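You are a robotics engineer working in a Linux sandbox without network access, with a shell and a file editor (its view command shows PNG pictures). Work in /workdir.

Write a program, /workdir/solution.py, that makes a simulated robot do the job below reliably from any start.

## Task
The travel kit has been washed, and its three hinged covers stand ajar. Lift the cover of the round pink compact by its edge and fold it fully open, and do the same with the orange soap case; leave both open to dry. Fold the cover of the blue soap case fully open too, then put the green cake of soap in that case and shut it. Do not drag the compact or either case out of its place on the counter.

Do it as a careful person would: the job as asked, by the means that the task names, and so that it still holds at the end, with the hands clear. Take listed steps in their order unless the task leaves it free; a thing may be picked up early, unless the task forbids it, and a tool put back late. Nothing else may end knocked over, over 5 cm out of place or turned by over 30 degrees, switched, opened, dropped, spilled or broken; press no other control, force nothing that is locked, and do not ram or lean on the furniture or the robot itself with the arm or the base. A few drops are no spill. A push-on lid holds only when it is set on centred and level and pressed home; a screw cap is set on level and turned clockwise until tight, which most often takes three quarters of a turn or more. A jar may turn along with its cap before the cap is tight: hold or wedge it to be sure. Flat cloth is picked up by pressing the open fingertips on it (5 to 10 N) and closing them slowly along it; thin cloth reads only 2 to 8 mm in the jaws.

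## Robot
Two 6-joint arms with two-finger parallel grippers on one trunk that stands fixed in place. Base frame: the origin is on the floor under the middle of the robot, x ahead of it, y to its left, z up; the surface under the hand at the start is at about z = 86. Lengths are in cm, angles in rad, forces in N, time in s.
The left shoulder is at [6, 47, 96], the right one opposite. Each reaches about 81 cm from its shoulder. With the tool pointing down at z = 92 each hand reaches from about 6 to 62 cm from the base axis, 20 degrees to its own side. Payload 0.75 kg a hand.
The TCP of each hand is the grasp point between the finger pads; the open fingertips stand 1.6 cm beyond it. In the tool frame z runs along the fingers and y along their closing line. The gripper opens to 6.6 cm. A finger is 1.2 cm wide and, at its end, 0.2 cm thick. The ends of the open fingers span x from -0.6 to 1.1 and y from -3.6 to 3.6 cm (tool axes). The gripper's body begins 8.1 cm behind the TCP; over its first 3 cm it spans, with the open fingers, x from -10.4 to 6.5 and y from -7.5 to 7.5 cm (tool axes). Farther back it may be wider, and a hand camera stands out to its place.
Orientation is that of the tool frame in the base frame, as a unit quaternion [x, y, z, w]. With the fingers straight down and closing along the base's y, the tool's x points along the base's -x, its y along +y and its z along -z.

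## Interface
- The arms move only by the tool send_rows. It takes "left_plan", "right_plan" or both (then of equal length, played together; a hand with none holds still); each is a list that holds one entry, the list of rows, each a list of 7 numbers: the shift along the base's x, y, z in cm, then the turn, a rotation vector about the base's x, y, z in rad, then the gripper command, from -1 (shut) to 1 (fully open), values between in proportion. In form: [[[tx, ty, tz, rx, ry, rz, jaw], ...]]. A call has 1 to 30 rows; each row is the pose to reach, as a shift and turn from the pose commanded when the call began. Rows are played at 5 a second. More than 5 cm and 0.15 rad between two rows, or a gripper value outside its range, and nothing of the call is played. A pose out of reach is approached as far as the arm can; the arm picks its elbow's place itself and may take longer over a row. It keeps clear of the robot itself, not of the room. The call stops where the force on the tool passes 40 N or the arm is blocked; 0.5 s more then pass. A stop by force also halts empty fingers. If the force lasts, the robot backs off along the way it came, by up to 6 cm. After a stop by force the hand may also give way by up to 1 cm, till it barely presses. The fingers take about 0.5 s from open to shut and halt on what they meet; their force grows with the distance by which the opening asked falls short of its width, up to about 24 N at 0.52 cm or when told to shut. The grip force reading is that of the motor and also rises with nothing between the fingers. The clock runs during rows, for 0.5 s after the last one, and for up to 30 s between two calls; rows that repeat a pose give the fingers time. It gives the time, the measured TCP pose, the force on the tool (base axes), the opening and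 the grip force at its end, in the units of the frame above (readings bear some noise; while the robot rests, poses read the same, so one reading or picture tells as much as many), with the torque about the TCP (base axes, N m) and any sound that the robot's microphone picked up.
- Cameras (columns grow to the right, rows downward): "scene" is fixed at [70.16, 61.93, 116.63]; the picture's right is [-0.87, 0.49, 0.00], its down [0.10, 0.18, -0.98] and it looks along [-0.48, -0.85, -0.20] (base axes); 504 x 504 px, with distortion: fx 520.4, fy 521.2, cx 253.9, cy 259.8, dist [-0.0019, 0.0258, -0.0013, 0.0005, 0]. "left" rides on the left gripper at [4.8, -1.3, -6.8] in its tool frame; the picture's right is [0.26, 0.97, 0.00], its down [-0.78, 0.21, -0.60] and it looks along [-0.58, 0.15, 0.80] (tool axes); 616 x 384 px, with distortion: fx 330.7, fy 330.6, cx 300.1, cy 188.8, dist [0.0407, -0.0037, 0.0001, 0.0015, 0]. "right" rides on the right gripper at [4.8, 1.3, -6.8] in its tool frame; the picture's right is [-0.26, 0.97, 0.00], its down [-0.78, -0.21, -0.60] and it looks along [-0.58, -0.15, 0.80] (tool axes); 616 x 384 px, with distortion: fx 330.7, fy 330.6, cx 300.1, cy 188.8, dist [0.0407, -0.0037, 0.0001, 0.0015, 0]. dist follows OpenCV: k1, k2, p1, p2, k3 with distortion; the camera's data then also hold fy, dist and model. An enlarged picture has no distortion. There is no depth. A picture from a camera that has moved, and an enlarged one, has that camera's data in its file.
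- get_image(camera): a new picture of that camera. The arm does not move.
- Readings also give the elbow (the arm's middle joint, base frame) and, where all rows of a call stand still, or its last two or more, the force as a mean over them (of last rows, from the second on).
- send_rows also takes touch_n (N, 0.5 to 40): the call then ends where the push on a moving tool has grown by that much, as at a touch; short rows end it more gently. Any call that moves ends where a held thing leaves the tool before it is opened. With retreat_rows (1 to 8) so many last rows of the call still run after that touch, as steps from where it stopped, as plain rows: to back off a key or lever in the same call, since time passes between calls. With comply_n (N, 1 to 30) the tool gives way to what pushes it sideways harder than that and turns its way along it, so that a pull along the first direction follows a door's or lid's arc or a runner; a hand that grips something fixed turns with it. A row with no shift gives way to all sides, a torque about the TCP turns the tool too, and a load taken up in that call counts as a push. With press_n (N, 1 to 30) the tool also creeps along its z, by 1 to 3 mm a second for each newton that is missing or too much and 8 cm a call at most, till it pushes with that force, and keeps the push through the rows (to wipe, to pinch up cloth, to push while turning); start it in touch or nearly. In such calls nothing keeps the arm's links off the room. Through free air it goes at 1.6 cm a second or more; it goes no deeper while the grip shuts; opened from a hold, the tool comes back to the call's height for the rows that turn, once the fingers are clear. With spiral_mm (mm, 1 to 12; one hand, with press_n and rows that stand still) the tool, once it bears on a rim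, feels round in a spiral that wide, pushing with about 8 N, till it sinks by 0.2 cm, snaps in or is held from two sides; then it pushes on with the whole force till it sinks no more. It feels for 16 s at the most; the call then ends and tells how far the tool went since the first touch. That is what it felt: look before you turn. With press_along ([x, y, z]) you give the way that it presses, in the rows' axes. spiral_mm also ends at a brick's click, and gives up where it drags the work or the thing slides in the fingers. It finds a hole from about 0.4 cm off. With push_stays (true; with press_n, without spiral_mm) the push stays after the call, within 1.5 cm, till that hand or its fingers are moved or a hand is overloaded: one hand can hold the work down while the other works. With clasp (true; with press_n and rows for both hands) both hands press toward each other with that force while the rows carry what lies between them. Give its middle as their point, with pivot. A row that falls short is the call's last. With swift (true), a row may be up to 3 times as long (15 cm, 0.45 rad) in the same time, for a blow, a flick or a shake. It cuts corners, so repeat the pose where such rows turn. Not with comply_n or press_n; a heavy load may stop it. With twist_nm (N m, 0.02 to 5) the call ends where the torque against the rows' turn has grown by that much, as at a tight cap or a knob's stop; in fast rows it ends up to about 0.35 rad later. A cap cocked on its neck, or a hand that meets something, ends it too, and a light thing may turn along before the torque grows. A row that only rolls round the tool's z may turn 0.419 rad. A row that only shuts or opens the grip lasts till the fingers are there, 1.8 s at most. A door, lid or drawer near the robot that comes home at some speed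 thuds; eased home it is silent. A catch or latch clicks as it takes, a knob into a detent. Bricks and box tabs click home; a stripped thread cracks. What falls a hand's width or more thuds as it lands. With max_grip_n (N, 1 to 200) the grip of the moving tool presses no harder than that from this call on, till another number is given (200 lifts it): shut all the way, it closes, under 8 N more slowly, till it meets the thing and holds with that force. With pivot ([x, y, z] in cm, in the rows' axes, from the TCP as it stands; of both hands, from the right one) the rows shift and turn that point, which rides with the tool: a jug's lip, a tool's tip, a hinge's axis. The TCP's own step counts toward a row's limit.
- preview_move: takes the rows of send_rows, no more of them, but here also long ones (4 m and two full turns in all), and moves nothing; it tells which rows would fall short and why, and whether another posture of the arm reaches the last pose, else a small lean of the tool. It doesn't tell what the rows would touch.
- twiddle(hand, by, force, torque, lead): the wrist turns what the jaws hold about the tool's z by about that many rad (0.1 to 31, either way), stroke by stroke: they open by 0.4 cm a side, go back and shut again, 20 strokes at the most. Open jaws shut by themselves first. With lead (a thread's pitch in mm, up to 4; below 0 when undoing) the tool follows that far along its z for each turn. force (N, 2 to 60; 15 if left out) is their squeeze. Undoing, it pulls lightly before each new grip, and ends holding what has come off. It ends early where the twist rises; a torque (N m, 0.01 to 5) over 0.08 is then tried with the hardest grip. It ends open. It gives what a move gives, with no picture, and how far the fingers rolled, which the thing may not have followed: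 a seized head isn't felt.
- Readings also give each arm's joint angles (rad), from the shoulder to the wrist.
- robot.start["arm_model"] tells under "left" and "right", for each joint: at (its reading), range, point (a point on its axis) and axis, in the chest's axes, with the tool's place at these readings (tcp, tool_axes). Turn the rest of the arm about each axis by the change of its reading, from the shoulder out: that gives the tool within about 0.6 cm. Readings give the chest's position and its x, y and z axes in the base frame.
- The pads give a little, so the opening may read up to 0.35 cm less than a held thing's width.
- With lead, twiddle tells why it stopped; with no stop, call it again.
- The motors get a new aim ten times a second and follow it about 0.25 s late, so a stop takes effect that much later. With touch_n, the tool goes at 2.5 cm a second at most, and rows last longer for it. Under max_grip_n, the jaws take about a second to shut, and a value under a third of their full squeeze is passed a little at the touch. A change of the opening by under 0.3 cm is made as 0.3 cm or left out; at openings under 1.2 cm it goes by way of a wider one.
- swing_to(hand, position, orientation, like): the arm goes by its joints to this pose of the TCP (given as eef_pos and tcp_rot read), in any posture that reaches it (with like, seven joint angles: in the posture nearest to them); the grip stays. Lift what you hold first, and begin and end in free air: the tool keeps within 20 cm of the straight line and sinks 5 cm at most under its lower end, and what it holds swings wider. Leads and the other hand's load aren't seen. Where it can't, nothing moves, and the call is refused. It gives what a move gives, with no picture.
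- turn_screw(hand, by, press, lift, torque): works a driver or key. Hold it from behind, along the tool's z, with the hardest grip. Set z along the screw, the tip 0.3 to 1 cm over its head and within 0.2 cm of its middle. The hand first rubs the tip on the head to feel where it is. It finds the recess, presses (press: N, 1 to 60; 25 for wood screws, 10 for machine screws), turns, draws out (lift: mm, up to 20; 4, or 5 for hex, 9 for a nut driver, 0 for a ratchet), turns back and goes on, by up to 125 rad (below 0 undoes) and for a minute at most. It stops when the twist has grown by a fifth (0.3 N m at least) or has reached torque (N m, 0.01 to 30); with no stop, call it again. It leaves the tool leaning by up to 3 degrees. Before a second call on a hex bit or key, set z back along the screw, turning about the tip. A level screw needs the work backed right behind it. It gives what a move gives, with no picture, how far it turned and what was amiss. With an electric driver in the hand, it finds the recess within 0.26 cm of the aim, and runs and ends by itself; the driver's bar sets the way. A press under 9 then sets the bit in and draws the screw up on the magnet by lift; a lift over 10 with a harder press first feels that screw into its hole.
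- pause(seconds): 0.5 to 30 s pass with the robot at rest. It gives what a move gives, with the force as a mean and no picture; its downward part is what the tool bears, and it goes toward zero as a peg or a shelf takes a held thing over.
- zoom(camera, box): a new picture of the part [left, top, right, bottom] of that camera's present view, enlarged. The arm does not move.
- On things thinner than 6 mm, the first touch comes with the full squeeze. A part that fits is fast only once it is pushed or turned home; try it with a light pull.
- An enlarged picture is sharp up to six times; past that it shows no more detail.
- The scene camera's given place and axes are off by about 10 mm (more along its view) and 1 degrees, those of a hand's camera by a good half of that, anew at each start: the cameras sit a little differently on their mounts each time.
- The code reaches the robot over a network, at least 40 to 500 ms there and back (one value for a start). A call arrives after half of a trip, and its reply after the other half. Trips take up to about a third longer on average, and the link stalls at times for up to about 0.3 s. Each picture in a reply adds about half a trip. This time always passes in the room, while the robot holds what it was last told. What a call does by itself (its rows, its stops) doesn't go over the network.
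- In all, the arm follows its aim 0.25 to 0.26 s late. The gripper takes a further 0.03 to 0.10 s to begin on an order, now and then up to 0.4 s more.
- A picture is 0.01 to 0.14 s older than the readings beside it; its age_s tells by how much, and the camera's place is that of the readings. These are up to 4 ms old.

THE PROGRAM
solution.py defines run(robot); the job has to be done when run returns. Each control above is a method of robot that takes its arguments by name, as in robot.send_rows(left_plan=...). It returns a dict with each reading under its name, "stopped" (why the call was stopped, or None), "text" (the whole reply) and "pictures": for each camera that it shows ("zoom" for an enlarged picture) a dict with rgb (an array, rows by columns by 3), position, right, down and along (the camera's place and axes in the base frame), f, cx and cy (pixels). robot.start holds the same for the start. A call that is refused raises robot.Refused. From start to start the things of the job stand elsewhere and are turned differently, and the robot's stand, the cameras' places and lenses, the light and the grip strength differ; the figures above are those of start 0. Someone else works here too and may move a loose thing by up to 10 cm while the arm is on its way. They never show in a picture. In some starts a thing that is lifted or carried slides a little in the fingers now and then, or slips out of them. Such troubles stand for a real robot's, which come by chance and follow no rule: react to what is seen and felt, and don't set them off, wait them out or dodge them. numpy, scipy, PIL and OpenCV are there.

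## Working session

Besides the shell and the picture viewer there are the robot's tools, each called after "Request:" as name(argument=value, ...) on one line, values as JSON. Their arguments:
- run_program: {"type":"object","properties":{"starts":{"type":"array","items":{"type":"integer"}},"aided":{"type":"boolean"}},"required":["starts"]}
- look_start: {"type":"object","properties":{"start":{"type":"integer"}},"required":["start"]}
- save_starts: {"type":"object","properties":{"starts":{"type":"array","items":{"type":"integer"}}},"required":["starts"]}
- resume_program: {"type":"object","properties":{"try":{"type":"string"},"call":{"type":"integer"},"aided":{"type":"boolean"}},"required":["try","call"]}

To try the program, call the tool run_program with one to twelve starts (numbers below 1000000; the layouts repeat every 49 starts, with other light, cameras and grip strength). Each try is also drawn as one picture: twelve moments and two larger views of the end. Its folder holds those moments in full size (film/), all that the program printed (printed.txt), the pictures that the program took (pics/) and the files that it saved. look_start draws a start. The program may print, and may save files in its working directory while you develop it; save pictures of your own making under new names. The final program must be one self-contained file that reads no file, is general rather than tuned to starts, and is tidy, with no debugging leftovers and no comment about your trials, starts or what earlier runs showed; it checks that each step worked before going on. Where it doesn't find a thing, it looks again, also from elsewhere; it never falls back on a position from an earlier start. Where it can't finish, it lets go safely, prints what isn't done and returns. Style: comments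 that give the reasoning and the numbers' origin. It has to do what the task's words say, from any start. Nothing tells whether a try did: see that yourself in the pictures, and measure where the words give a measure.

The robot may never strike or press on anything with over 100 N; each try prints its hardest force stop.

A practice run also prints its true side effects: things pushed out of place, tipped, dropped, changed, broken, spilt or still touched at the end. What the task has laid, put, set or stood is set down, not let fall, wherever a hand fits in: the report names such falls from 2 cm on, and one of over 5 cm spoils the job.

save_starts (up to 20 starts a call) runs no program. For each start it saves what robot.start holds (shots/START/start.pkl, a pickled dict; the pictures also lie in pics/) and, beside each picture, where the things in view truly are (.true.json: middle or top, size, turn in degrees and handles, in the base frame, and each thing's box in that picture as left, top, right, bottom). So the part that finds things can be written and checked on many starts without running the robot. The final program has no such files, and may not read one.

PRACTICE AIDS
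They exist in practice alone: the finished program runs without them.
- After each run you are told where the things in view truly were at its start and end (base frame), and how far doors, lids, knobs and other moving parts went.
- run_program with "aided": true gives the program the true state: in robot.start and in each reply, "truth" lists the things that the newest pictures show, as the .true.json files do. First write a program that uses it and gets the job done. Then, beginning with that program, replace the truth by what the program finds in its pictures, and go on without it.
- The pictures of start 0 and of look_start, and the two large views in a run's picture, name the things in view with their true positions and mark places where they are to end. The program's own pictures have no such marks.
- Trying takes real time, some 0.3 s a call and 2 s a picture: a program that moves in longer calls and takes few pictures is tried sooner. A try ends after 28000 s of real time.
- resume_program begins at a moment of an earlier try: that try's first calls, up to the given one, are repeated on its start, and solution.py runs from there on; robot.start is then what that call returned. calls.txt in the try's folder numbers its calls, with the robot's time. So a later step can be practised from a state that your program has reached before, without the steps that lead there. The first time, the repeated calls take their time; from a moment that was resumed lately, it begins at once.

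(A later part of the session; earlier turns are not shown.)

```bash
cd /workdir; cat src/30_vision.py src/40_world.py
```

```text
# ---------------------------------------------------------------- pictures
# Things are measured by fitting their outline to the edge of their colour.

def inside(polygon, pixels, margin):
    """Which pixels lie in a convex polygon (in cv2.convexHull's order) or within a margin of it."""
    edge = np.roll(polygon, -1, 0) - polygon
    normal = np.c_[edge[:, 1], -edge[:, 0]] / (np.linalg.norm(edge, axis=1)[:, None] + 1e-9)
    return (pixels @ normal.T - (polygon * normal).sum(1)).max(1) < margin


def along_normals(image, pixels, normals, steps):
    where = pixels[:, None] + steps[None, :, None] * normals[:, None]
    return map_coordinates(image, [where[..., 1], where[..., 0]], order=1, mode="nearest")


def box_sums(profiles, width):
    """Means of the `width` samples up to, and of those after, each sample of the profiles' middle."""
    total = np.cumsum(profiles, 1)
    return ((total[:, width:-width] - total[:, :-2 * width]) / width,
            (total[:, 2 * width:] - total[:, width:-width]) / width)


def peak(values, index):
    """Offset of the peaks at `index` in each row, from a parabola through their neighbours."""
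    rows, index = np.arange(len(values)), np.clip(index, 1, values.shape[1] - 2)
    before, top, after = values[rows, index - 1], values[rows, index], values[rows, index + 1]
    return np.clip(0.5 * (before - after) / np.minimum(before - 2 * top + after, -1e-6), -1, 1)


def robust_step(slopes, offsets, scale, information, start):
    """The change of the parameters that best moves an outline by `offsets` pixels, under a prior
    centred on zero. Offsets far over `scale` count little. Also gives the outline's information."""
    step = np.zeros(len(start))
    for _ in range(6):
        # Neighbouring samples err alike, so each counts as if it were four times as uncertain.
        weights = 1 / (1 + ((offsets - slopes @ step) / scale) ** 2) / (2 * scale) ** 2
        gained = slopes.T @ (slopes * weights[:, None])
        step = np.linalg.solve(gained + information, slopes.T @ (weights * offsets) - information @ start)
    return step, gained


class View:
    """A picture of a hand camera. `place` and `axes` are set to the best known camera pose."""

    def __init__(self, picture, side, gap):
        self.side, self.gap = side, gap
        self.focal = np.array([picture["f"], picture.get("fy", picture["f"])])
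        self.centre = np.array([picture["cx"], picture["cy"]])
        self.distortion = picture.get("dist", np.zeros(5))
        place, mount = camera_mount(side)
        tool = axes(np.array(picture["right"]), np.array(picture["down"])) @ mount.T
        self.joints = inverse(side, np.array(picture["position"]) - tool @ place, tool)
        self.place, self.axes = place, mount

        # The counter is grey, so the nearly grey pixels give the colour cast.
        image = cv2.GaussianBlur(picture["rgb"].astype(np.float32), (0, 0), 0.7)
        some = image[::4, ::4].reshape(-1, 3)
        top = some.max(1)
        grey = some[(top > 50) & (top < 235) & (top - some.min(1) < 0.3 * top)]
        if len(grey) > 100:
            image /= np.median(grey / grey.mean(1, keepdims=True), axis=0).astype(np.float32)
        self.channels = red, green, blue = cv2.split(image)
        a, b = red - (green + blue) / 2, 0.866 * (green - blue)
        self.value = image.max(2)
        self.hue = np.degrees(np.arctan2(b, a))
        self.saturation = np.hypot(a, b) / (self.value + 12)  # the 12 keeps dark noise colourless
        self.free = np.ones(self.value.shape, np.uint8)
        self.strengths = {}

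    def strength(self, colour):
        """How strongly each pixel has this colour."""
        if colour not in self.strengths:
            off = np.abs((self.hue - colour.hue + 180) % 360 - 180)
            self.strengths[colour] = self.saturation * np.clip((colour.width + 12 - off) / 12, 0, 1)
        return self.strengths[colour]

    def mask(self, colour):
        return ((self.strength(colour) > colour.saturation) & (self.free > 0)).astype(np.uint8)

    def pixels(self, points):
        local = (points - self.place) @ self.axes
        flat = local[:, :2] / np.maximum(local[:, 2:], 0.3)
        r2 = np.minimum((flat ** 2).sum(1, keepdims=True), 2.5)
        k1, k2, p1, p2, _ = self.distortion
        skew = 2 * flat[:, :1] * flat[:, 1:] * [p1, p2] + (r2 + 2 * flat ** 2) * [p2, p1]
        return (flat * (1 + k1 * r2 + k2 * r2 ** 2) + skew) * self.focal + self.centre

    def ground(self, pixel, height):
        """The point at this height that a pixel shows, or None above the horizon."""
        ray = self.axes @ np.r_[(pixel - self.centre) / self.focal, 1]
        return self.place + ray * (height - self.place[2]) / ray[2] if ray[2] < -0.15 else None

    def hull(self, solid):
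        return cv2.convexHull(self.pixels(solid).astype(np.float32))[:, 0]

    def hide(self, solids):
        """Mark what lies behind these convex solids as unseen."""
        for solid in solids:
            polygon = np.round(self.hull(solid)).astype(np.int32)
            cv2.fillConvexPoly(self.free, polygon, 0)
            cv2.polylines(self.free, [polygon], True, 0, 9)

    def sees(self, pixels):
        size = np.array(self.free.shape[::-1])
        column, row = np.clip(np.round(pixels), 0, size - 1).astype(int).T
        return ((pixels > 4) & (pixels < size - 5)).all(1) & (self.free[row, column] > 0)

    def outline(self, solids):
        """Points every 4 pixels on the joint outline of convex solids, with outward normals in
        the picture and the number of their solid."""
        corners = [self.pixels(solid) for solid in solids]
        hulls = [cv2.convexHull(c.astype(np.float32), returnPoints=False)[:, 0] for c in corners]
        found = []
        for k, (solid, corner, first) in enumerate(zip(solids, corners, hulls)):
            second = np.roll(first, -1)
            edge = corner[second] - corner[first]
            length = np.linalg.norm(edge, axis=1) + 1e-9
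            run = np.r_[0, np.cumsum(length)]
            at = np.linspace(0, run[-1], int(np.clip(run[-1] / 4, 4, 500)), endpoint=False) + 1e-6
            i = np.searchsorted(run, at) - 1
            share = ((at - run[i]) / length[i])[:, None]
            points = solid[first[i]] * (1 - share) + solid[second[i]] * share
            keep = np.ones(len(at), bool)
            for other in set(range(len(solids))) - {k}:
                keep &= ~inside(corners[other][hulls[other]], self.pixels(points), 2.5)
            found.append(np.c_[points, edge[i, 1] / length[i], -edge[i, 0] / length[i], np.full(len(at), k)][keep])
        found = np.vstack(found)
        return found[:, :3], found[:, 3:5], found[:, 5]

    def slopes(self, points, normals, motions):
        """Pixels that outline points move along their normals, for a unit of each motion."""
        now = self.pixels(points)
        return np.array([((self.pixels(points + 1e-4 * m) - now) * normals).sum(1) / 1e-4 for m in motions]).T

    def colour_edges(self, colour, pixels, normals, reach):
        """Where along the normals a colour ends, and whether it does so at all."""
        steps = np.arange(-reach - 3, reach + 3.1, 0.5)
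        inner, outer = box_sums(along_normals(self.strength(colour), pixels, normals, steps), 5)
        drop = (inner - outer) / (inner + colour.saturation) * (inner > colour.saturation) * (outer < 0.7 * inner)
        drop *= 1 - 0.3 * (steps[5:-5] / (reach + 1)) ** 2  # of two edges, rather the nearer
        # Hue is blurred more than brightness: the steepest change nearby is the exact edge.
        rgb = np.stack([along_normals(channel, pixels, normals, steps) for channel in self.channels], -1)
        steep = np.linalg.norm(np.gradient(rgb, axis=1), axis=2)
        best = (steep * (np.abs(np.arange(len(steps)) - drop.argmax(1)[:, None] - 5.5) <= 3)).argmax(1)
        return steps[best] + 0.5 * peak(steep, best), drop.max(1) > 0.2


def rigid_motions(points, origin):
    return [*np.eye(3), *[np.cross(axis, points - origin) for axis in np.eye(3)]]


class Fit:
    """A thing's outline fitted to a view. `change` is how the thing appears moved from the frame
    (origin, heading) and cover angle that were expected: shift, turn vector, cover angle."""

    def __init__(self, view, thing, origin, heading, angle, spread):
        self.change, self.gained = np.zeros(7), np.zeros((7, 7))
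        self.quality = self.seen = self.length = 0.0
        prior, per_cm = np.linalg.inv(spread), view.focal[0] / np.linalg.norm(origin - view.place)
        for reach in (*np.geomspace(2 * per_cm, 3, 6).round(), 3):  # edges are sought up to 2 cm away
            place, frame = origin + self.change[:3], turn(self.change[3:6]) @ heading
            self.solids = [solid @ frame.T + place for solid in thing.solids(angle + self.change[6])]
            outlines = [(thing.colour, *view.outline(self.solids))]
            if thing.shape is Compact:  # glare can turn its rim white, but not the powder
                powder = view.outline([Compact.powder @ frame.T + place, self.solids[1]])
                outlines.append((BEIGE, *[column[powder[2] == 0] for column in powder]))
            edges = [(points, normals, part, *view.colour_edges(colour, view.pixels(points), normals, reach))
                     for colour, points, normals, part in outlines]
            points, normals, part, offsets, found = map(np.concatenate, zip(*edges))
            visible = view.sees(view.pixels(points))
            if visible.sum() < 20:
                self.quality = 0.0
                return
            found &= visible
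            swing = np.cross(frame[:, 1], points - place - frame @ thing.shape.hinge) * (part > 0)[:, None]
            slopes = view.slopes(points, normals, rigid_motions(points, place) + [swing])
            step, self.gained = robust_step(slopes[found], offsets[found], reach / 5, prior, self.change)
            self.change += step
            # Quality: the share of the visible outline that lies on an edge, to a pixel or 0.6 mm.
            misses = (offsets - slopes @ step)[found] / max(1, 0.06 * per_cm)
            self.quality = np.exp(-0.5 * misses ** 2).sum() / visible.sum()
            self.seen, self.length = visible.mean(), 4 * visible.sum() / per_cm


def guess_poses(view, thing, angles):
    """Likely poses of a thing in a view: for each patch of its colour, those headings and cover
    angles whose outline has that colour just inside it and not just outside."""
    mask = view.mask(thing.colour)
    _, _, stats, _ = cv2.connectedComponentsWithStats(cv2.morphologyEx(mask, cv2.MORPH_CLOSE, np.ones((5, 5))))
    guesses = []
    for left, top, width, height, area in sorted(stats[1:].tolist(), key=lambda s: -s[4])[:5]:
        middle = np.array([left + width / 2, top + height / 2])
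        spot = view.ground(middle, COUNTER + 2.5)
        if spot is None:
            continue
        per_cm = view.focal[0] / max((spot - view.place) @ view.axes[:, 2], 5)
        if not 8 < area / per_cm ** 2 < 220:  # cm2: from the compact's rim to an open case
            continue
        # A window of 24 cm round the patch, at 4 pixels a cm.
        scale = 4 / per_cm
        warp = np.c_[np.eye(2) * scale, 48 - middle * scale]
        window = cv2.warpAffine(cv2.GaussianBlur(mask.astype(np.float32), (0, 0), 0.4 / scale), warp, (96, 96))
        ranked = []
        for heading in np.arange(0, 360 if thing.shape.cover else 180, 15) * DEG:
            for angle in angles:
                hulls = [view.hull(solid @ about_z(heading).T + [*spot[:2], COUNTER]) * scale
                         for solid in thing.solids(angle)[:2]]
                corner = (np.vstack(hulls).min(0) + np.vstack(hulls).max(0)) / 2 - 36
                shape = np.zeros((72, 72), np.float32)
                for hull in hulls:
                    cv2.fillConvexPoly(shape, np.round((hull - corner) * 8).astype(np.int32), 1, shift=3)
                band = shape - cv2.blur(shape, (7, 7))
                _, match, _, at = cv2.minMaxLoc(cv2.matchTemplate(window, band, cv2.TM_CCORR))
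                shift = (np.array(at) - warp[:, 2] - corner) / scale
                moved = view.ground(middle + shift, COUNTER + 2.5)
                if moved is not None:
                    ranked.append((match / np.linalg.norm(band), np.r_[moved[:2], heading, angle]))
        chosen = []
        for _, pose in sorted(ranked, key=lambda r: -r[0]):
            if len(chosen) < 5 and all(np.abs(wrap(pose[2:] - other[2:])).max() > 25 * DEG for other in chosen):
                chosen.append(pose)
        guesses += chosen
    return guesses


# The last 4 cm of a finger as the hand camera sees it: tip and back corners in the tool frame.
FINGER_END = np.array([[x, y, z] for z, xs, ys in ((1.6, (0.69, -0.3), (0.02, 0.17)), (-2.4, (1.5, -1.72), (0.4, 1.9)))
                       for x in xs for y in ys])


def fit_fingers(view, spread):
    """The camera's error on its mount (shift, turn vector), from the dark fingers' outline.
    Also gives its information and the share of the outline that fits."""
    light = np.clip(view.value / np.median(view.value[:200, 230:390]), 0, 0.8)
    place, mount = camera_mount(view.side)
    error, prior = np.zeros(6), np.linalg.inv(spread)
    for reach in (50, 40, 25, 15, 8, 5, 3, 3):
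        view.place, view.axes = place + error[:3], turn(error[3:]) @ mount
        points, normals, _ = view.outline(both_fingers(FINGER_END, view.gap))
        keep = (points[:, 2] > -1.3) & view.sees(view.pixels(points))
        if keep.sum() < 20:
            return error, None, 0.0
        points, normals = points[keep], normals[keep]
        width = int(max(3, 0.6 * reach))
        steps = np.arange(-reach - width / 2, reach + width / 2 + 0.1, 0.5)
        inner, outer = box_sums(along_normals(light, view.pixels(points), normals, steps), width)
        best, found = (outer - inner).argmax(1), (outer - inner).max(1) > 0.06
        offsets = steps[best + width] + 0.25 + 0.5 * peak(outer - inner, best)
        slopes = -view.slopes(points, normals, rigid_motions(points, view.place))
        step, gained = robust_step(slopes[found], offsets[found], reach / 5, prior, error)
        error += step
    return error, gained, np.mean(found & (np.abs(offsets) < 1))


# ---------------------------------------------------------------- what is known
# The hands are not where their readings say. One Kalman filter therefore estimates, from all
# pictures, the things' poses together with each arm's errors: six joint offsets, the shift (3)
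# and tilt (2) of its foot, and the shift (3) and turn (3) of its camera on the mount.

ARM_SPREAD = np.r_[np.array([0.8, 1, 1, 2.5, 2.5, 2.5]) * DEG, [0.4] * 3, [0.5 * DEG] * 2, [0.6] * 3, [0.5 * DEG] * 3]
# What that model leaves unexplained in one picture: shift, turn, cover angle.
VIEW_NOISE = np.diag(np.r_[[0.08] * 3, [0.4 * DEG] * 3, 0.7 * DEG] ** 2)
NEW_SPREAD = np.array([2.0, 2.0, 15 * DEG, 15 * DEG])  # of a pose that was only guessed
POSE_PARTS = [0, 1, 5, 6]  # where a pose's four numbers stand among those of a Fit
FAIR_FIT, GOOD_FIT = 0.52, 0.66  # right fits mostly reach 0.7; a base that fits without its cover, up to 0.6

# The counter is bare round the kit and in front of it. Clutter begins this far behind and beside
# the kit's outer things, and is this tall: a jug and cups on the right, spools on the left.
TALL_CLUTTER = 14.5
CLUTTER = [("compact", (3.5, -18), TALL_CLUTTER), ("compact", (16, -5.5), 6), ("orange", (5, 18), 6)]
# A row of machines stands along the wall. Their low feet begin 6 cm before it, and a lever rises
# from HEADROOM to overhang the counter by 12.5 cm.
BACK_ROW, HEADROOM = 73.0, 24.0
TRUNK_RADIUS = 6.0


class World:
    def __init__(self):
        self.compact, self.soap = Thing("the pink compact", Compact, PINK), Thing("the soap", Soap, GREEN)
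        self.orange, self.blue = Thing("the orange case", Case, ORANGE), Thing("the blue case", Case, BLUE)
        self.things = [self.compact, self.orange, self.blue, self.soap]
        self.state = np.zeros(50)
        self.spread = np.diag(np.r_[ARM_SPREAD, ARM_SPREAD, np.tile(NEW_SPREAD, 4)] ** 2)
        self.slot = {"left": slice(0, 17), "right": slice(17, 34)}
        self.slot.update({thing: slice(34 + 4 * k, 38 + 4 * k) for k, thing in enumerate(self.things)})

    def tool_pose(self, side, q, errors=None):
        """The true pose of the TCP at these joint readings."""
        errors = self.state[self.slot[side]] if errors is None else errors
        place, tool = forward(side, q + errors[:6])
        tilt = turn([*errors[9:11], 0])
        return tilt @ (place - shoulder(side)) + shoulder(side) + errors[6:9], tilt @ tool

    def joints(self, side, place, tool):
        """The joint readings at which the TCP truly has this pose."""
        errors = self.state[self.slot[side]]
        tilt = turn([*errors[9:11], 0])
        place = (place - shoulder(side) - errors[6:9]) @ tilt + shoulder(side)
        return inverse(side, place, tilt.T @ tool) - errors[:6]

    def clearance(self, points, but=()):
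        """The least distance of these points from the things (but those named), and that from the
        parts of the counter that hold clutter. Glass and dark levers do not show well in pictures,
        so the hand stays out of those parts altogether."""
        x, height = points[:, 0], points[:, 2] - COUNTER
        if any(thing.pose is None for thing in self.things):
            return np.full(2, height.min() - TALL_CLUTTER)
        distances = []
        for neighbour, (back, aside), tall in CLUTTER:
            corner = getattr(self, neighbour).pose[:2] + [back, aside]
            middle = (corner[0] + 50, corner[1] + np.sign(aside) * 50, COUNTER)
            distances.append(slab_distance(points, middle, (50, 50, tall), 5))
        distances += [np.maximum(BACK_ROW - 6 - x, height - 4.5), BACK_ROW - x,
                      np.maximum(BACK_ROW - 12.5 - x, (HEADROOM - height - 0.55 * (x - BACK_ROW)) * 0.88),
                      np.hypot(x, points[:, 1]) - TRUNK_RADIUS]
        return np.array([min(thing.distance(points).min() for thing in self.things if thing not in but), np.min(distances)])

    def blue_open(self):
        return self.blue.supposed_at(np.r_[self.blue.pose[:3], Case.full_open])

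    def free_angle(self, thing):
        """How far a cover can open and still leave the blue case's cover room to swing."""
        origin, heading = self.blue.frame()
        sweep = np.vstack([part for angle in np.linspace(0, Case.full_open, 27) for part in self.blue.solids(angle)[1:]])
        sweep = np.vstack([sweep, between(sweep, parts=4)]) @ heading.T + origin
        origin, heading = thing.frame()
        for angle in np.arange(thing.shape.full_open, 90 * DEG, -5 * DEG):
            # A stroke that ends short of the hinge's stop ends less exactly, and needs more room.
            if from_cover(thing.shape, (sweep - origin) @ heading, angle).min() > (0.4 if angle == thing.shape.full_open else 1.1):
                break
        return angle

    def camera_pose(self, side, q, errors=None):
        errors = self.state[self.slot[side]] if errors is None else errors
        place, tool = self.tool_pose(side, q, errors)
        offset, mount = camera_mount(side)
        return place + tool @ (offset + errors[11:14]), tool @ turn(errors[14:]) @ mount

    def set_camera(self, view):
        """Give a view its best known camera pose, and mask its fingers."""
        view.place, view.axes = self.camera_pose(view.side, view.joints)
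        place, tool = self.tool_pose(view.side, view.joints)
        view.free[:] = 1
        view.hide([finger @ tool.T + place for finger in both_fingers(finger_points(np.array([0, 6.0]), 2), view.gap)])

    def update(self, effect, noise, change, gained):
        """Take in a fit that had `effect @ spread @ effect.T + noise` as its prior."""
        prior = np.linalg.inv(effect @ self.spread @ effect.T + noise)
        gain = self.spread @ effect.T @ prior
        self.state += gain @ change
        self.spread -= gain @ (np.linalg.inv(prior) - np.linalg.inv(prior + gained)) @ gain.T
        for thing in self.things:
            if thing.pose is not None:
                thing.pose = self.state[self.slot[thing]].copy()

    def learn_mount(self, view):
        """Calibrate a camera on its fingers, before any thing was measured with it."""
        effect = np.eye(len(self.state))[self.slot[view.side]][11:]
        noise = np.diag(np.r_[[0.05] * 3, [0.2 * DEG] * 3] ** 2)
        error, gained, quality = fit_fingers(view, effect @ self.spread @ effect.T + noise)
        if quality > 0.7:
            self.update(effect, noise, error - effect @ self.state, gained)
        return quality > 0.7

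    def reset(self, thing, pose, spread=NEW_SPREAD):
        """Forget all about a thing but this rough pose."""
        slot = self.slot[thing]
        thing.pose = self.state[slot] = np.array(pose, float)
        self.spread[slot, :] = self.spread[:, slot] = 0
        self.spread[slot, slot] = np.diag(spread ** 2)

    def loosen(self, thing, spread):
        """Allow for a thing having moved by about this much."""
        self.spread[self.slot[thing], self.slot[thing]] += np.diag(spread ** 2)

    def arm_effect(self, view, origin):
        """How each of the arm's errors makes a thing at `origin` appear shifted and turned."""
        effect = np.zeros((7, len(self.state)))
        slot = self.slot[view.side]
        for k, nudge in enumerate(np.eye(17) * 1e-4):
            place, frame = self.camera_pose(view.side, view.joints, self.state[slot] + nudge)
            back = view.axes @ frame.T
            effect[:6, slot.start + k] = np.r_[back @ (origin - place) + view.place - origin, turn_vector(back)] / 1e-4
        return effect

    def track(self, view, thing, least_quality=FAIR_FIT, least_seen=0.5):
        """Refine a thing's pose if the view shows it where it was believed to be."""
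        origin, heading = thing.frame()
        effect = self.arm_effect(view, origin)
        effect[POSE_PARTS, self.slot[thing]] = np.eye(4)
        spread = effect @ self.spread @ effect.T + VIEW_NOISE
        fit = Fit(view, thing, origin, heading, thing.pose[3], spread)
        # 30 is far out for a chi-square of seven numbers: the thing has moved, or this is not it.
        if fit.quality < least_quality or fit.seen < least_seen or fit.change @ np.linalg.solve(spread, fit.change) > 30:
            return None
        self.update(effect, VIEW_NOISE, fit.change, fit.gained)
        self.set_camera(view)
        return fit

    def fit_free(self, view, thing, pose, spread):
        """Fit a thing near a supposed pose without learning from it. Gives the fit and the pose."""
        origin, heading = thing.frame(pose)
        effect = self.arm_effect(view, origin)
        own = np.zeros((7, 4))
        own[POSE_PARTS, range(4)] = spread
        whole = effect @ self.spread @ effect.T + VIEW_NOISE + own @ own.T
        fit = Fit(view, thing, origin, heading, pose[3], whole)
        scaled = np.linalg.solve(whole, fit.change)
        pose = pose + spread * (own.T @ scaled)
        if fit.change @ scaled > 30 or not -8 * DEG < pose[3] < thing.shape.full_open + 8 * DEG:
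            fit.quality = 0.0
        return fit, pose

    def candidates(self, view, thing, anywhere):
        """Fits of a thing with their poses: near its last place, and anywhere in the view if asked."""
        angles = np.arange(0, thing.shape.full_open + 0.1, 16 * DEG)
        guesses = [np.r_[thing.pose[:3], angle] for angle in angles] if thing.pose is not None else []
        guesses += guess_poses(view, thing, angles) if anywhere else []
        found = [self.fit_free(view, thing, pose, NEW_SPREAD) for pose in guesses]
        return [(fit, pose) for fit, pose in found if fit.seen > 0.5 and pose[0] < BACK_ROW - 7]

    def find(self, views, thing):
        """Search views for a thing. Each candidate is tried in all of them. One view alone can
        mistake which way a cover faces, or take clutter of a like colour for the thing, so it is
        only searched near the thing's last place, and has to fit well."""
        for view in views:
            self.set_camera(view)
        found = sorted((c for view in views for c in self.candidates(view, thing, len(views) > 1)),
                       key=lambda c: -c[0].quality)
        tried = []
        for fit, pose in found:
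            if fit.quality < (FAIR_FIT if len(views) > 1 else GOOD_FIT) or len(tried) == 8:
                break
            if any(np.all(np.abs(np.r_[pose[:2] - other[:2], wrap(pose[2:] - other[2:])]) < NEW_SPREAD)
                   for _, other in tried):
                continue
            fits = [self.fit_free(view, thing, pose, NEW_SPREAD / 2)[0] for view in views]
            tried.append((sum(f.length * f.seen * (f.quality - 0.45) for f in fits if f.seen > 0.5), pose))
        if not tried or max(score for score, _ in tried) <= 0:
            return False
        self.reset(thing, max(tried, key=lambda t: t[0])[1])
        tracked = False
        for view in views:
            self.set_camera(view)
            tracked |= self.track(view, thing) is not None
        return tracked

    def soap_in_case(self, view):
        """The shares of the blue case's mouth that show green, and that green covers just outside it."""
        origin, heading = self.blue.frame()
        green = view.mask(GREEN)
        masks = []
        for outline in (ring(3.6, 5.2, 1.4, 3.2), slab(4.4, 6, 2, 3.2, 5)):
            masks.append(np.zeros_like(view.free))
            cv2.fillConvexPoly(masks[-1], np.round(view.hull(outline @ heading.T + origin)).astype(np.int32), 1)
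        mouth, around = masks[0] > 0, masks[1] > masks[0]
        return green[mouth].sum() / max(mouth.sum(), 1), green[around].sum() / max(mouth.sum(), 1)
```

```bash
cd /workdir; cat src/50_arm.py src/62_soap.py src/64_shut.py
```

```text
# ---------------------------------------------------------------- moving an arm

SAFE_ROOM = 3.0  # clearance wanted on the way; the hand's place is known to about half a centimetre
STRETCHED = CRANK + 0.8  # an elbow angle under which friction alone can read as 40 N
STOP_SAG = np.array([0, 0.6, 0.55, 0, 0, 0]) * DEG  # how far the joints sink below their command after a stop
COMPLIANCE = np.repeat([0.115, 0.27], 3) * DEG / 100  # of the joints, in rad for each N cm, from force readings


class Blocked(Exception):
    """A move was stopped before its end."""


def joint_lag(q):
    """Where friction and weight leave each joint (rad off its command) after it has moved
    backward (first row) and forward (second row). Fitted to readings; it grows with the lever (cm)."""
    forearm = FOREARM * np.sin(q[1] + q[2])
    hand = forward("right", np.r_[0, q[1:]])[1][0, 2]
    reach, lever = UPPER_ARM * np.sin(q[1] + CRANK) + forearm + 4 * hand, forearm + 6 * hand
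    return np.array([[0.15, 0.056 * reach, 0.03 * lever - 0.1, 0.1, 0.11 + 0.29 * hand, 0.1],
                     [-0.2, 0.008 * reach, 0.012 * lever - 0.48, -0.1, -0.14, -0.2]]) * DEG


def between(postures, step=0.1, parts=None):
    """Postures along the way through these: at most `step` rad apart, or so many for each leg."""
    return np.vstack([np.linspace(a, b, (parts or int(np.abs(b - a).max() / step) + 1) + 1)[1:]
                      for a, b in zip(postures, postures[1:])])


class Arm:
    """Moves one arm along paths of joint readings, commanding ahead by each joint's lag."""

    def __init__(self, robot, world, side):
        self.robot, self.world, self.side = robot, world, side
        self.clicked = False  # whether a catch was heard
        self.read(robot.start)
        self.opening = FULL_GAP  # as commanded
        self.command = self.aim = self.q
        self.forwards = np.zeros(6, int)  # the way that each joint last moved
        self.extra_lag = np.zeros((2, 6))
        self.in_step = False  # whether self.command is what the robot holds
        # High in front of the own shoulder, out of the other arm's way.
        self.parked = inverse(side, shoulder(side) + [22, 0, 19], about_y(np.pi))

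    def read(self, reply):
        self.reply = reply
        self.clicked |= "heard: click" in reply.get("text", "")
        self.q = np.delete(reply[self.side + "_joint angles"], 2)  # the third reading is a dummy
        self.gap = reply[self.side + "_finger_gap"]

    def pose(self, q=None):
        return self.world.tool_pose(self.side, self.q if q is None else q)

    def joints(self, place, tool):
        return self.world.joints(self.side, place, tool)

    def leaning(self, place, tool, force):
        """The joint aims at which the hand, borne at this pose, presses down with this force."""
        q = self.joints(place, tool)
        levers = np.array([self.pose(q + nudge)[0][2] - place[2] for nudge in np.eye(6) * 1e-4]) / 1e-4
        return q - COMPLIANCE * levers * force

    def room(self, postures, opening=FULL_GAP, but=()):
        """The least clearances of the hand and forearm: from the things, from clutter and from the
        counter. The fingers are let 2 cm nearer to the counter than the hand's body."""
        points, lowest = [], np.inf
        for q in postures:
            place, tool = self.pose(q)
            forearm = about_z(SIDES[self.side] * q[0]) @ about_y(q[1] + q[2])
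            points += [hand_points(opening) @ tool.T + place, FOREARM_END @ forearm.T + place - WRIST_TO_TCP * tool[:, 2]]
            lowest = min(lowest, points[-2][-len(HAND_BODY):, 2].min(), points[-2][:, 2].min() + 2)
        return np.r_[self.world.clearance(np.vstack(points), but), lowest - COUNTER - 0.5]

    def send(self, steps, **options):
        """Play (joint command, opening) steps. The robot takes rows relative to its last command."""
        stops = 0
        while steps:
            commands = [self.command] + [q for q, _ in steps]
            steps = [(q, opening) for last, (goal, opening) in zip(commands, steps)
                     for q in np.linspace(last, goal, self.rows_between(last, goal, 4.5) + 1)[1:]]
            place, tool = forward(self.side, self.command)
            rows = []
            for q, opening in steps[:18]:  # 18 rows turn the tool by well under half a turn
                to_place, to_tool = forward(self.side, q)
                rows.append([*(to_place - place), *turn_vector(to_tool @ tool.T), 2 * opening / FULL_GAP - 1])
            self.read(self.robot.send_rows(**{self.side + "_plan": [np.array(rows).tolist()]}, **options))
            if not self.reply["stopped"]:
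                (self.command, self.opening), steps = steps[len(rows) - 1], steps[len(rows):]
                continue
            self.command, self.in_step, stops = self.q - STOP_SAG, False, stops + 1
            row = re.search(r"row (\d+).*passed its limit", self.reply["stopped"])
            if not row or self.q[2] > STRETCHED or stops > 6:
                self.aim = self.q
                raise Blocked(self.reply["stopped"])
            steps = steps[int(row[1]) - 1:]  # only friction: the move goes on

    def rows_between(self, q0, q1, pace):
        """Rows needed at `pace` cm a row; a row may turn the tool by 0.15 rad at most."""
        place0, tool0 = forward(self.side, q0)
        place1, tool1 = forward(self.side, q0 + (q1 - q0) / 100)
        return max(1, int(np.ceil(max(100 * np.linalg.norm(place1 - place0) / pace, np.abs(q1 - q0).max() / 0.15,
                                      100 * np.linalg.norm(turn_vector(tool1 @ tool0.T)) / 0.11))))

    def follow(self, path, pace=3.0, hold=1, touching=False, openings=None, **options):
        """Go through these postures. If openings are given, the fingers take each before its move."""
        steps, opening = [(self.command, self.opening)], self.opening
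        for k, goal in enumerate(path):
            if openings and openings[k] != opening:
                opening = openings[k]
                steps.append((steps[-1][0], opening))
            count = max(self.rows_between(self.aim, goal, pace), self.rows_between(goal, self.aim, pace))
            self.forwards = np.where(np.abs(goal - self.aim) > 0.03 * DEG, goal > self.aim, self.forwards).astype(int)
            steps += [(aim - (joint_lag(aim) + self.extra_lag)[self.forwards, range(6)], opening)
                      for aim in np.linspace(self.aim, goal, count + 1)[1:]]
            self.aim = goal
        self.send(steps[1:] + steps[-1:] * hold, **options)
        if not touching:  # each move ends about 1 mm off by chance, so the lag is learnt slowly
            self.extra_lag[self.forwards, range(6)] += 0.15 * np.clip(self.q - self.aim, -0.4 * DEG, 0.4 * DEG)

    def line(self, place, tool, pace=1.5, **options):
        """Move the TCP straight to a pose."""
        start, start_tool = self.pose(self.aim)
        swing = turn_vector(tool @ start_tool.T)
        count = int(max(np.linalg.norm(place - start) / 1.5, np.linalg.norm(swing) / 0.1)) + 1
        path = [self.joints(start + share * (place - start), turn(share * swing) @ start_tool)
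                for share in np.arange(1, count + 1) / count]
        if joint_margin(np.array(path)) < -0.12:
            raise Blocked("a straight move leaves the arm's reach")
        self.follow(path, pace=pace, **options)

    def settle(self, tolerance=0.25):
        """Correct what is left between the aim and the readings."""
        goal = self.aim
        for _ in range(2):
            if np.linalg.norm(forward(self.side, self.q)[0] - forward(self.side, goal)[0]) < tolerance:
                break
            self.aim = self.q
            self.follow([goal])

    def set_opening(self, opening, **options):
        if opening != self.opening or options:
            self.send([(self.command, opening)] * 3, **options)

    def withdraw(self, opening):
        """Let go of whatever the fingers hold or bear on, and back off along them."""
        self.set_opening(opening, max_grip_n=200)
        place, tool = self.pose(self.aim)
        self.follow([self.joints(place - step * tool[:, 2] + 0.2 * UP, tool) for step in (1.5, 3, 4.5)], pace=1.5)

    def get_in_step(self):
        """Only a swing gives the robot an absolute command; a short one upward is harmless."""
        q = np.clip(self.q - [0, 0.05, 0, 0, 0, 0], JOINT_LOW - 0.1, JOINT_HIGH + 0.05)
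        place, tool = forward(self.side, q)
        self.read(self.robot.swing_to(hand=self.side, position=place.tolist(), like=np.insert(q, 2, 0).tolist(),
                                      orientation=Rotation.from_matrix(tool).as_quat().tolist()))
        self.command, self.aim, self.in_step = q, self.q, not self.reply["stopped"]

    def travel(self, goal, pace=3.0):
        """Go to a posture, with the shoulder and elbow drawn in on the way as far as room demands."""
        if not self.in_step:
            self.get_in_step()
        wanted = np.minimum(SAFE_ROOM, self.room([self.aim, goal], self.opening) - 0.2)
        routes = []
        for share, lift in ((0, 0), (0.3, 0), (0.3, 0.2), (0.6, 0), (0.6, 0.3), (1, 0), (1, 0.3)):
            corners = [q + (share * (self.parked - q) - [0, lift, 0, 0, 0, 0]) * [0, 1, 1, 0, 0, 0] for q in (self.aim, goal)]
            spare = min(self.room(between([self.aim, *corners, goal], 0.06), self.opening) - wanted)
            routes.append((spare, corners if share else []))
            if spare >= 0:
                break
        corners = max(routes, key=lambda route: route[0])[1]
        self.follow(between([self.aim, *corners, goal], 0.4), pace=pace, hold=2)

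    def look(self):
        picture = self.robot.get_image(camera=self.side)["pictures"][self.side]
        view = View(picture, self.side, FULL_GAP if self.opening == FULL_GAP else self.gap)
        self.world.set_camera(view)
        return view

    def viewpoint(self, target, distance, tool, up=0.08):
        """The posture for seeing `target` between the open fingers, `up` rad over the picture's middle."""
        offset, mount = camera_mount(self.side)
        return self.joints(target - tool @ (offset + distance * unit(mount @ [0, -up, 1])), tool)

    def overhead(self, target, distance, swing=0.0):
        """A posture for seeing a spot from above, from the shoulder's side turned by `swing`."""
        heading = np.arctan2(*(target - shoulder(self.side))[1::-1]) + swing
        for lean in np.array([-8, 0, 8, 16, 24, 32]) * DEG:
            q = self.viewpoint(target, distance, about_z(heading) @ about_y(np.pi - lean))
            if joint_margin(q) > 0 and q[2] > STRETCHED - 0.1 and min(self.room([q])) > 1:
                return q
        return None

    def views_of(self, spots):
        """Pictures from above of those (place, distance, swing) that the arm can get to see."""
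        views = []
        for spot in spots:
            q = self.overhead(*spot)
            if q is not None:
                self.travel(q)
                self.set_opening(FULL_GAP)
                views.append(self.look())
        return views

    def lookout(self, thing, near):
        """A posture for a close picture of a thing, with its cost. Best is one that differs little
        from the posture `near`, so that the arm errs alike in both, with a free way between them."""
        tool, target = self.pose(near)[1], thing.frame()[0] + 3.5 * UP
        upright = unit(np.cross(tool[:, 2], -UP) + 1e-6 * tool[:, 1])
        there = np.minimum(self.room([near], 0.0), SAFE_ROOM)
        found = [(1.0, self.overhead(target, 27))]
        for distance, steeper in product((21, 25, 30), (0, 0.3, 0.6, 0.9, -0.3)):
            q = self.viewpoint(target, distance, turn(steeper * upright) @ tool, up=0.17)
            # Seen from under 35 degrees, a thing stands before clutter that may be of its colour.
            steep = unit(self.world.camera_pose(self.side, q)[0] - target)[2] > np.sin(35 * DEG)
            if steep and joint_margin(q) > 0 and np.abs(q - near).max() < 1.5 and q[2] > STRETCHED - 0.15:
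                room = np.minimum(self.room([q]), self.room(between([q, near]), 0.0))
                if min(room - np.minimum(there, 1.5)) > -0.3:
                    found.append((shortfall(min(room - there) + SAFE_ROOM, SAFE_ROOM) + 0.02 * len(found), q))
                if min(room - there) > -0.2:
                    break
        return min((f for f in found if f[1] is not None), key=lambda f: f[0], default=(np.inf, None))

    def park(self):
        self.travel(self.parked)


# ---------------------------------------------------------------- moving the soap
# The soap is gripped across its width. The hand may pitch freely about the closing line, which
# lets it reach far; what it pitches or rolls between taking and leaving the soap tilts the soap.

GRIP_HEIGHT = 1.7  # fingertips high on the soap's upright sides, so that it hangs low in the case
RELEASE_GAP = 5.55  # the soap's 5.2 and a little
CARRY_HEIGHT = 4.3  # of the soap's underside: over the rim, but low in case it slips out
FINGERTIPS = np.array([0.2, 0, TIP])


class Hold(NamedTuple):
    """A way to have the fingers across the soap, or across the case: tool axes in that frame."""
    cost: float
    pitch: float
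    tool: np.ndarray
    wrist: float  # the last joint's angle


class Carry(NamedTuple):
    cost: float
    arm: Arm
    take: np.ndarray
    target: Thing
    leave: np.ndarray


def tips_at(height, tool):
    return height * UP - tool @ FINGERTIPS, tool


def holds(arm, thing):
    """The ways in which an arm can get at the soap or into the case, and back out."""
    world, found = arm.world, []
    height, opening, rolls = (GRIP_HEIGHT, FULL_GAP, [0]) if thing.shape is Soap else (3, RELEASE_GAP, range(-32, 33, 8))
    for flip, pitch, roll in product((90, -90), range(-48, 49, 8), rolls):
        tool = about_y(roll * DEG) @ about_z(flip * DEG) @ about_y(np.pi - pitch * DEG)
        poses = thing.placed([tips_at(height, tool), backed_off(tips_at(height, tool), APPROACH)])
        postures = np.array([arm.joints(*pose) for pose in poses])
        cost = posture_cost(postures)
        room = min(arm.room(postures, opening, [world.soap, thing])) if cost < np.inf else 0
        if room > 0:
            # Slanting fingers get less deep into the case, which leaves the soap a longer fall.
            found.append(Hold(cost + 2 * shortfall(room, 2) + (pitch / 90) ** 2 + (roll / 18) ** 2, pitch, tool, postures[0, 5]))
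    return found


def carries(arm, takes, target, leaves):
    """Pairs of holds. The soap may come down tilted by 16 degrees end to end. It turns the short
    way round, which must not lead past the wrist's stop."""
    return [Carry(take.cost + leave.cost + ((take.pitch - leave.pitch) / 25) ** 2, arm, take.tool, target, leave.tool)
            for take in takes for leave in leaves if abs(take.pitch - leave.pitch) <= 16 and abs(take.wrist - leave.wrist) < 2.8]


def release_pose(target, soap, tool):
    """The lowest pose in which the held soap (points in the tool frame) can be let go: on the
    counter, or else with neither it nor the opened fingers touching the case."""
    soap = soap @ tool.T
    middle = (soap.min(0) + soap.max(0)) / 2
    if target.shape is Soap:
        return target.placed([(-np.r_[middle[:2], soap[:, 2].min()], tool)])[0]
    fingers = np.vstack(both_fingers(finger_points(np.arange(0, 5, 0.15), 3), RELEASE_GAP)) @ tool.T
    for height, aside in product(np.arange(1.6, 6, 0.1), (0, 0.15, -0.15, 0.3, -0.3)):
        place = np.array([aside, 0, height]) - middle
        if Case.base_distance(fingers + place - 0.25 * UP).min() > 0 and Case.base_distance(soap + place).min() > 0.1:
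            break
    return target.placed([(place, tool)])[0]


def raised(place, tool, soap):
    """This pose lifted till the held soap is at the height for carrying."""
    return place + (COUNTER + CARRY_HEIGHT - (soap @ tool.T + place)[:, 2].min()) * UP, tool


def carry_route(arm, start, goal, soap):
    """Postures that carry the soap between two poses, round the open covers or else over them."""
    swing = turn_vector(goal[1] @ start[1].T)
    along = unit((goal[0] - start[0]) * [1, 1, 0] + 1e-6)
    aside = np.cross(UP, along)
    detours = [[start[0] + side * aside, goal[0] + side * aside + past * along]
               for side in (4, -4, 8, -8, 12, -12) for past in (0, -5)]
    points = np.vstack([soap, hand_points(RELEASE_GAP)])
    for detour in [[], *detours, [start[0] + 7 * UP, goal[0] + 7 * UP]]:
        places = np.vstack([start[0], between([start[0], *detour, goal[0]], 2.0)])
        poses = [(place, turn(k / (len(places) - 1) * swing) @ start[1]) for k, place in enumerate(places)]
        postures = np.array([arm.joints(*pose) for pose in poses])
        if joint_margin(postures) > -0.05 and np.abs(np.diff(postures, axis=0)).max() < 0.8:
            rooms = np.array([arm.world.clearance(points @ tool.T + place, [arm.world.soap]) for place, tool in poses])
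            if np.all(rooms > np.minimum(rooms[[0, -1]].min(0), 1.0) - 0.3):
                return postures
    return None


def first_workable(choices):
    """The first of these carries that has a route, with a lookout for measuring the soap."""
    for carry in choices[:12]:
        arm, grip = carry.arm, tips_at(GRIP_HEIGHT, carry.take)
        soap = (Soap.base - grip[0]) @ grip[1]
        start, goal = arm.world.soap.placed([grip])[0], release_pose(carry.target, soap, carry.leave)
        if carry_route(arm, raised(*start, soap), raised(*goal, soap), soap) is not None:
            lookout = arm.lookout(arm.world.soap, arm.joints(*backed_off(start, APPROACH)))[1]
            if lookout is not None:
                return carry, lookout
    return None


def cheapest(choices):
    return min((choice.cost for choice in choices), default=np.inf)


def plan_soap(world, arms, into_case, slack):
    """A carry of the soap into the blue case; or, if that is not yet wanted or costs over `slack` more
    than it need, to a spot on the counter from which it is easier: nearer the other arm, lying another
    way or clear of a cover."""
    def best_carry(takes, target, leaves, limit=np.inf):
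        pairs = [carry for arm in arms for carry in carries(arm, takes[arm], target, leaves[arm]) if carry.cost < limit]
        return first_workable(sorted(pairs, key=lambda carry: carry.cost))

    takes = {arm: holds(arm, world.soap) for arm in arms}
    with world.blue_open():
        leaves = {arm: holds(arm, world.blue) for arm in arms}
    least = min(map(cheapest, leaves.values()))
    direct = best_carry(takes, world.blue, leaves) if into_case else None
    if direct and direct[0].cost < least + slack:
        return direct
    spots = sorted(product(range(22, 46, 4), range(-16, 17, 4)), key=lambda spot: np.linalg.norm(spot - world.soap.pose[:2]))
    for spot, heading in product(spots, np.arange(0, 180, 30) * DEG):
        with world.blue_open(), world.soap.supposed_at(np.r_[spot, heading, 0]):
            if min(world.clearance(Soap.base * [0, 0, 1] + [*spot, COUNTER], [world.soap])) < 7:
                continue
            target, there = copy(world.soap), {arm: holds(arm, world.soap) for arm in arms}
            easy = best_carry(there, world.blue, leaves, least + slack / 2)
        plan = easy and best_carry(takes, target, there)
        if plan:
            return plan
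    if not direct:
        raise GiveUp("no hand can take the soap to the blue case")
    return direct


# ---------------------------------------------------------------- shutting a cover
# With the soap in it, the base stays put under a push that is square to the cover; a push down on
# a cover that leans back would slide it. So a finger first gets behind the cover and brings it
# over, and then the shut fingers press it home from above.

BROUGHT_OVER = 55 * DEG
# Places on the cover's outer face for the fingertip, from the hinge and 1 cm or more from its edges.
SPOTS = np.array([(-5.6, 0, 1.1), (-5, 3.3, 1.1), (-5, -3.3, 1.1), (-5.9, 3.7, 1.1), (-5.9, -3.7, 1.1)])
STANDOFF = 1.0  # the finger comes and goes this far from the cover


def push_poses(tool, opening, spot, start, until):
    """A stroke in which a finger, its tip over `spot` on the cover, pushes it without sliding on
    it. Gives how squarely it pushes (a cosine), or None if it would slip off or the hand would touch."""
    def outward(angle):
        return about_y(angle if until else angle / 2) @ UP  # past upright, a push from above will do

    fingers, finger = both_fingers(FINGER, opening), np.sign(tool[:, 1] @ outward(start))
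    pushing = (fingers[int(finger < 0)] if opening else np.vstack(fingers)) @ tool.T
    place = Case.hinge + about_y(start) @ spot - tool @ (FINGERTIPS + [0, finger * opening / 2, 0]) + 3 * outward(start)
    angles = np.linspace(start, until, int((start - until) / (12 * DEG)) + 2)
    poses, square = [], 1.0
    for angle in angles:
        for _ in range(3 if poses else 6):
            gaps = from_cover(Case, pushing + place, angle)
            place = place - gaps.min() * outward(angle)
        square = min(square, from_cover(Case, pushing + place + STANDOFF * outward(angle), angle).min() / STANDOFF)
        if abs(gaps.min()) > 0.1 or square < 0.7:
            return None
        poses.append((place, tool, opening, angle))
        lever = pushing[gaps.argmin()] + place - Case.hinge
        place = place + about_y(angles[1] - angles[0]) @ lever - lever
    first, last = [(place + STANDOFF * outward(angle), tool, opening, angle) for place, _, _, angle in (poses[0], poses[-1])]
    hand = hand_points(opening) @ tool.T
    for place, _, _, angle in [backed_off(end, share * APPROACH) for end in (first, last) for share in (0, 0.25, 0.5, 1)]:
        if min(from_cover(Case, hand + place, angle).min(), Case.base_distance(hand + place).min()) < 0.7:
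            return None
    if min(Case.base_distance(hand + place).min() for place, *_ in poses) < 0.5:
        return None
    return square, [backed_off(first), first, *poses, last, backed_off(last)]


def shutting_choices(arms, thing):
    """Pushes on the cover as it stands, the handiest first, with their cost."""
    start = thing.pose[3]
    until, openings, spots = (BROUGHT_OVER, (0, FULL_GAP), SPOTS) if start > BROUGHT_OVER + 25 * DEG else (0, [0], SPOTS[:1])
    middle, tools = Case.hinge + about_y(start) @ SPOTS[0], []
    for heading, pitch, roll in product(range(0, 360, 6), (15, 25, 35, 43, 51, 57, 62, 66, 69, 72, 76, 80), (-20, 0, 20, 160, 180, 200)):
        along = about_z(heading * DEG) @ about_y(np.pi - pitch * DEG) @ UP
        # The fingers close across the cover to hook it, and level to press it.
        tool = np.roll(axes(along, about_y(start) @ UP if until else np.cross(UP, along)), -1, 1) @ about_z((roll + 90) * DEG)
        for arm in arms:
            q = arm.joints(*thing.placed([(middle - 3 * along, tool)])[0])
            if joint_margin(q) > 0:
                tools.append((posture_cost(q) + 3 * shortfall(min(arm.room([q], 0.0, [thing])), SAFE_ROOM + 1), tool, (heading, pitch, roll)))
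    for (_, tool, info), opening, spot in product(sorted(tools, key=lambda entry: entry[0]), openings, spots):
        found = push_poses(tool, opening, spot, start, until)
        if found:  # a push off the middle tends to turn the base
            yield 3 * (1 - found[0]) + 0.1 * abs(spot[1]), found[1], (*info, opening, spot[1], found[0])
```

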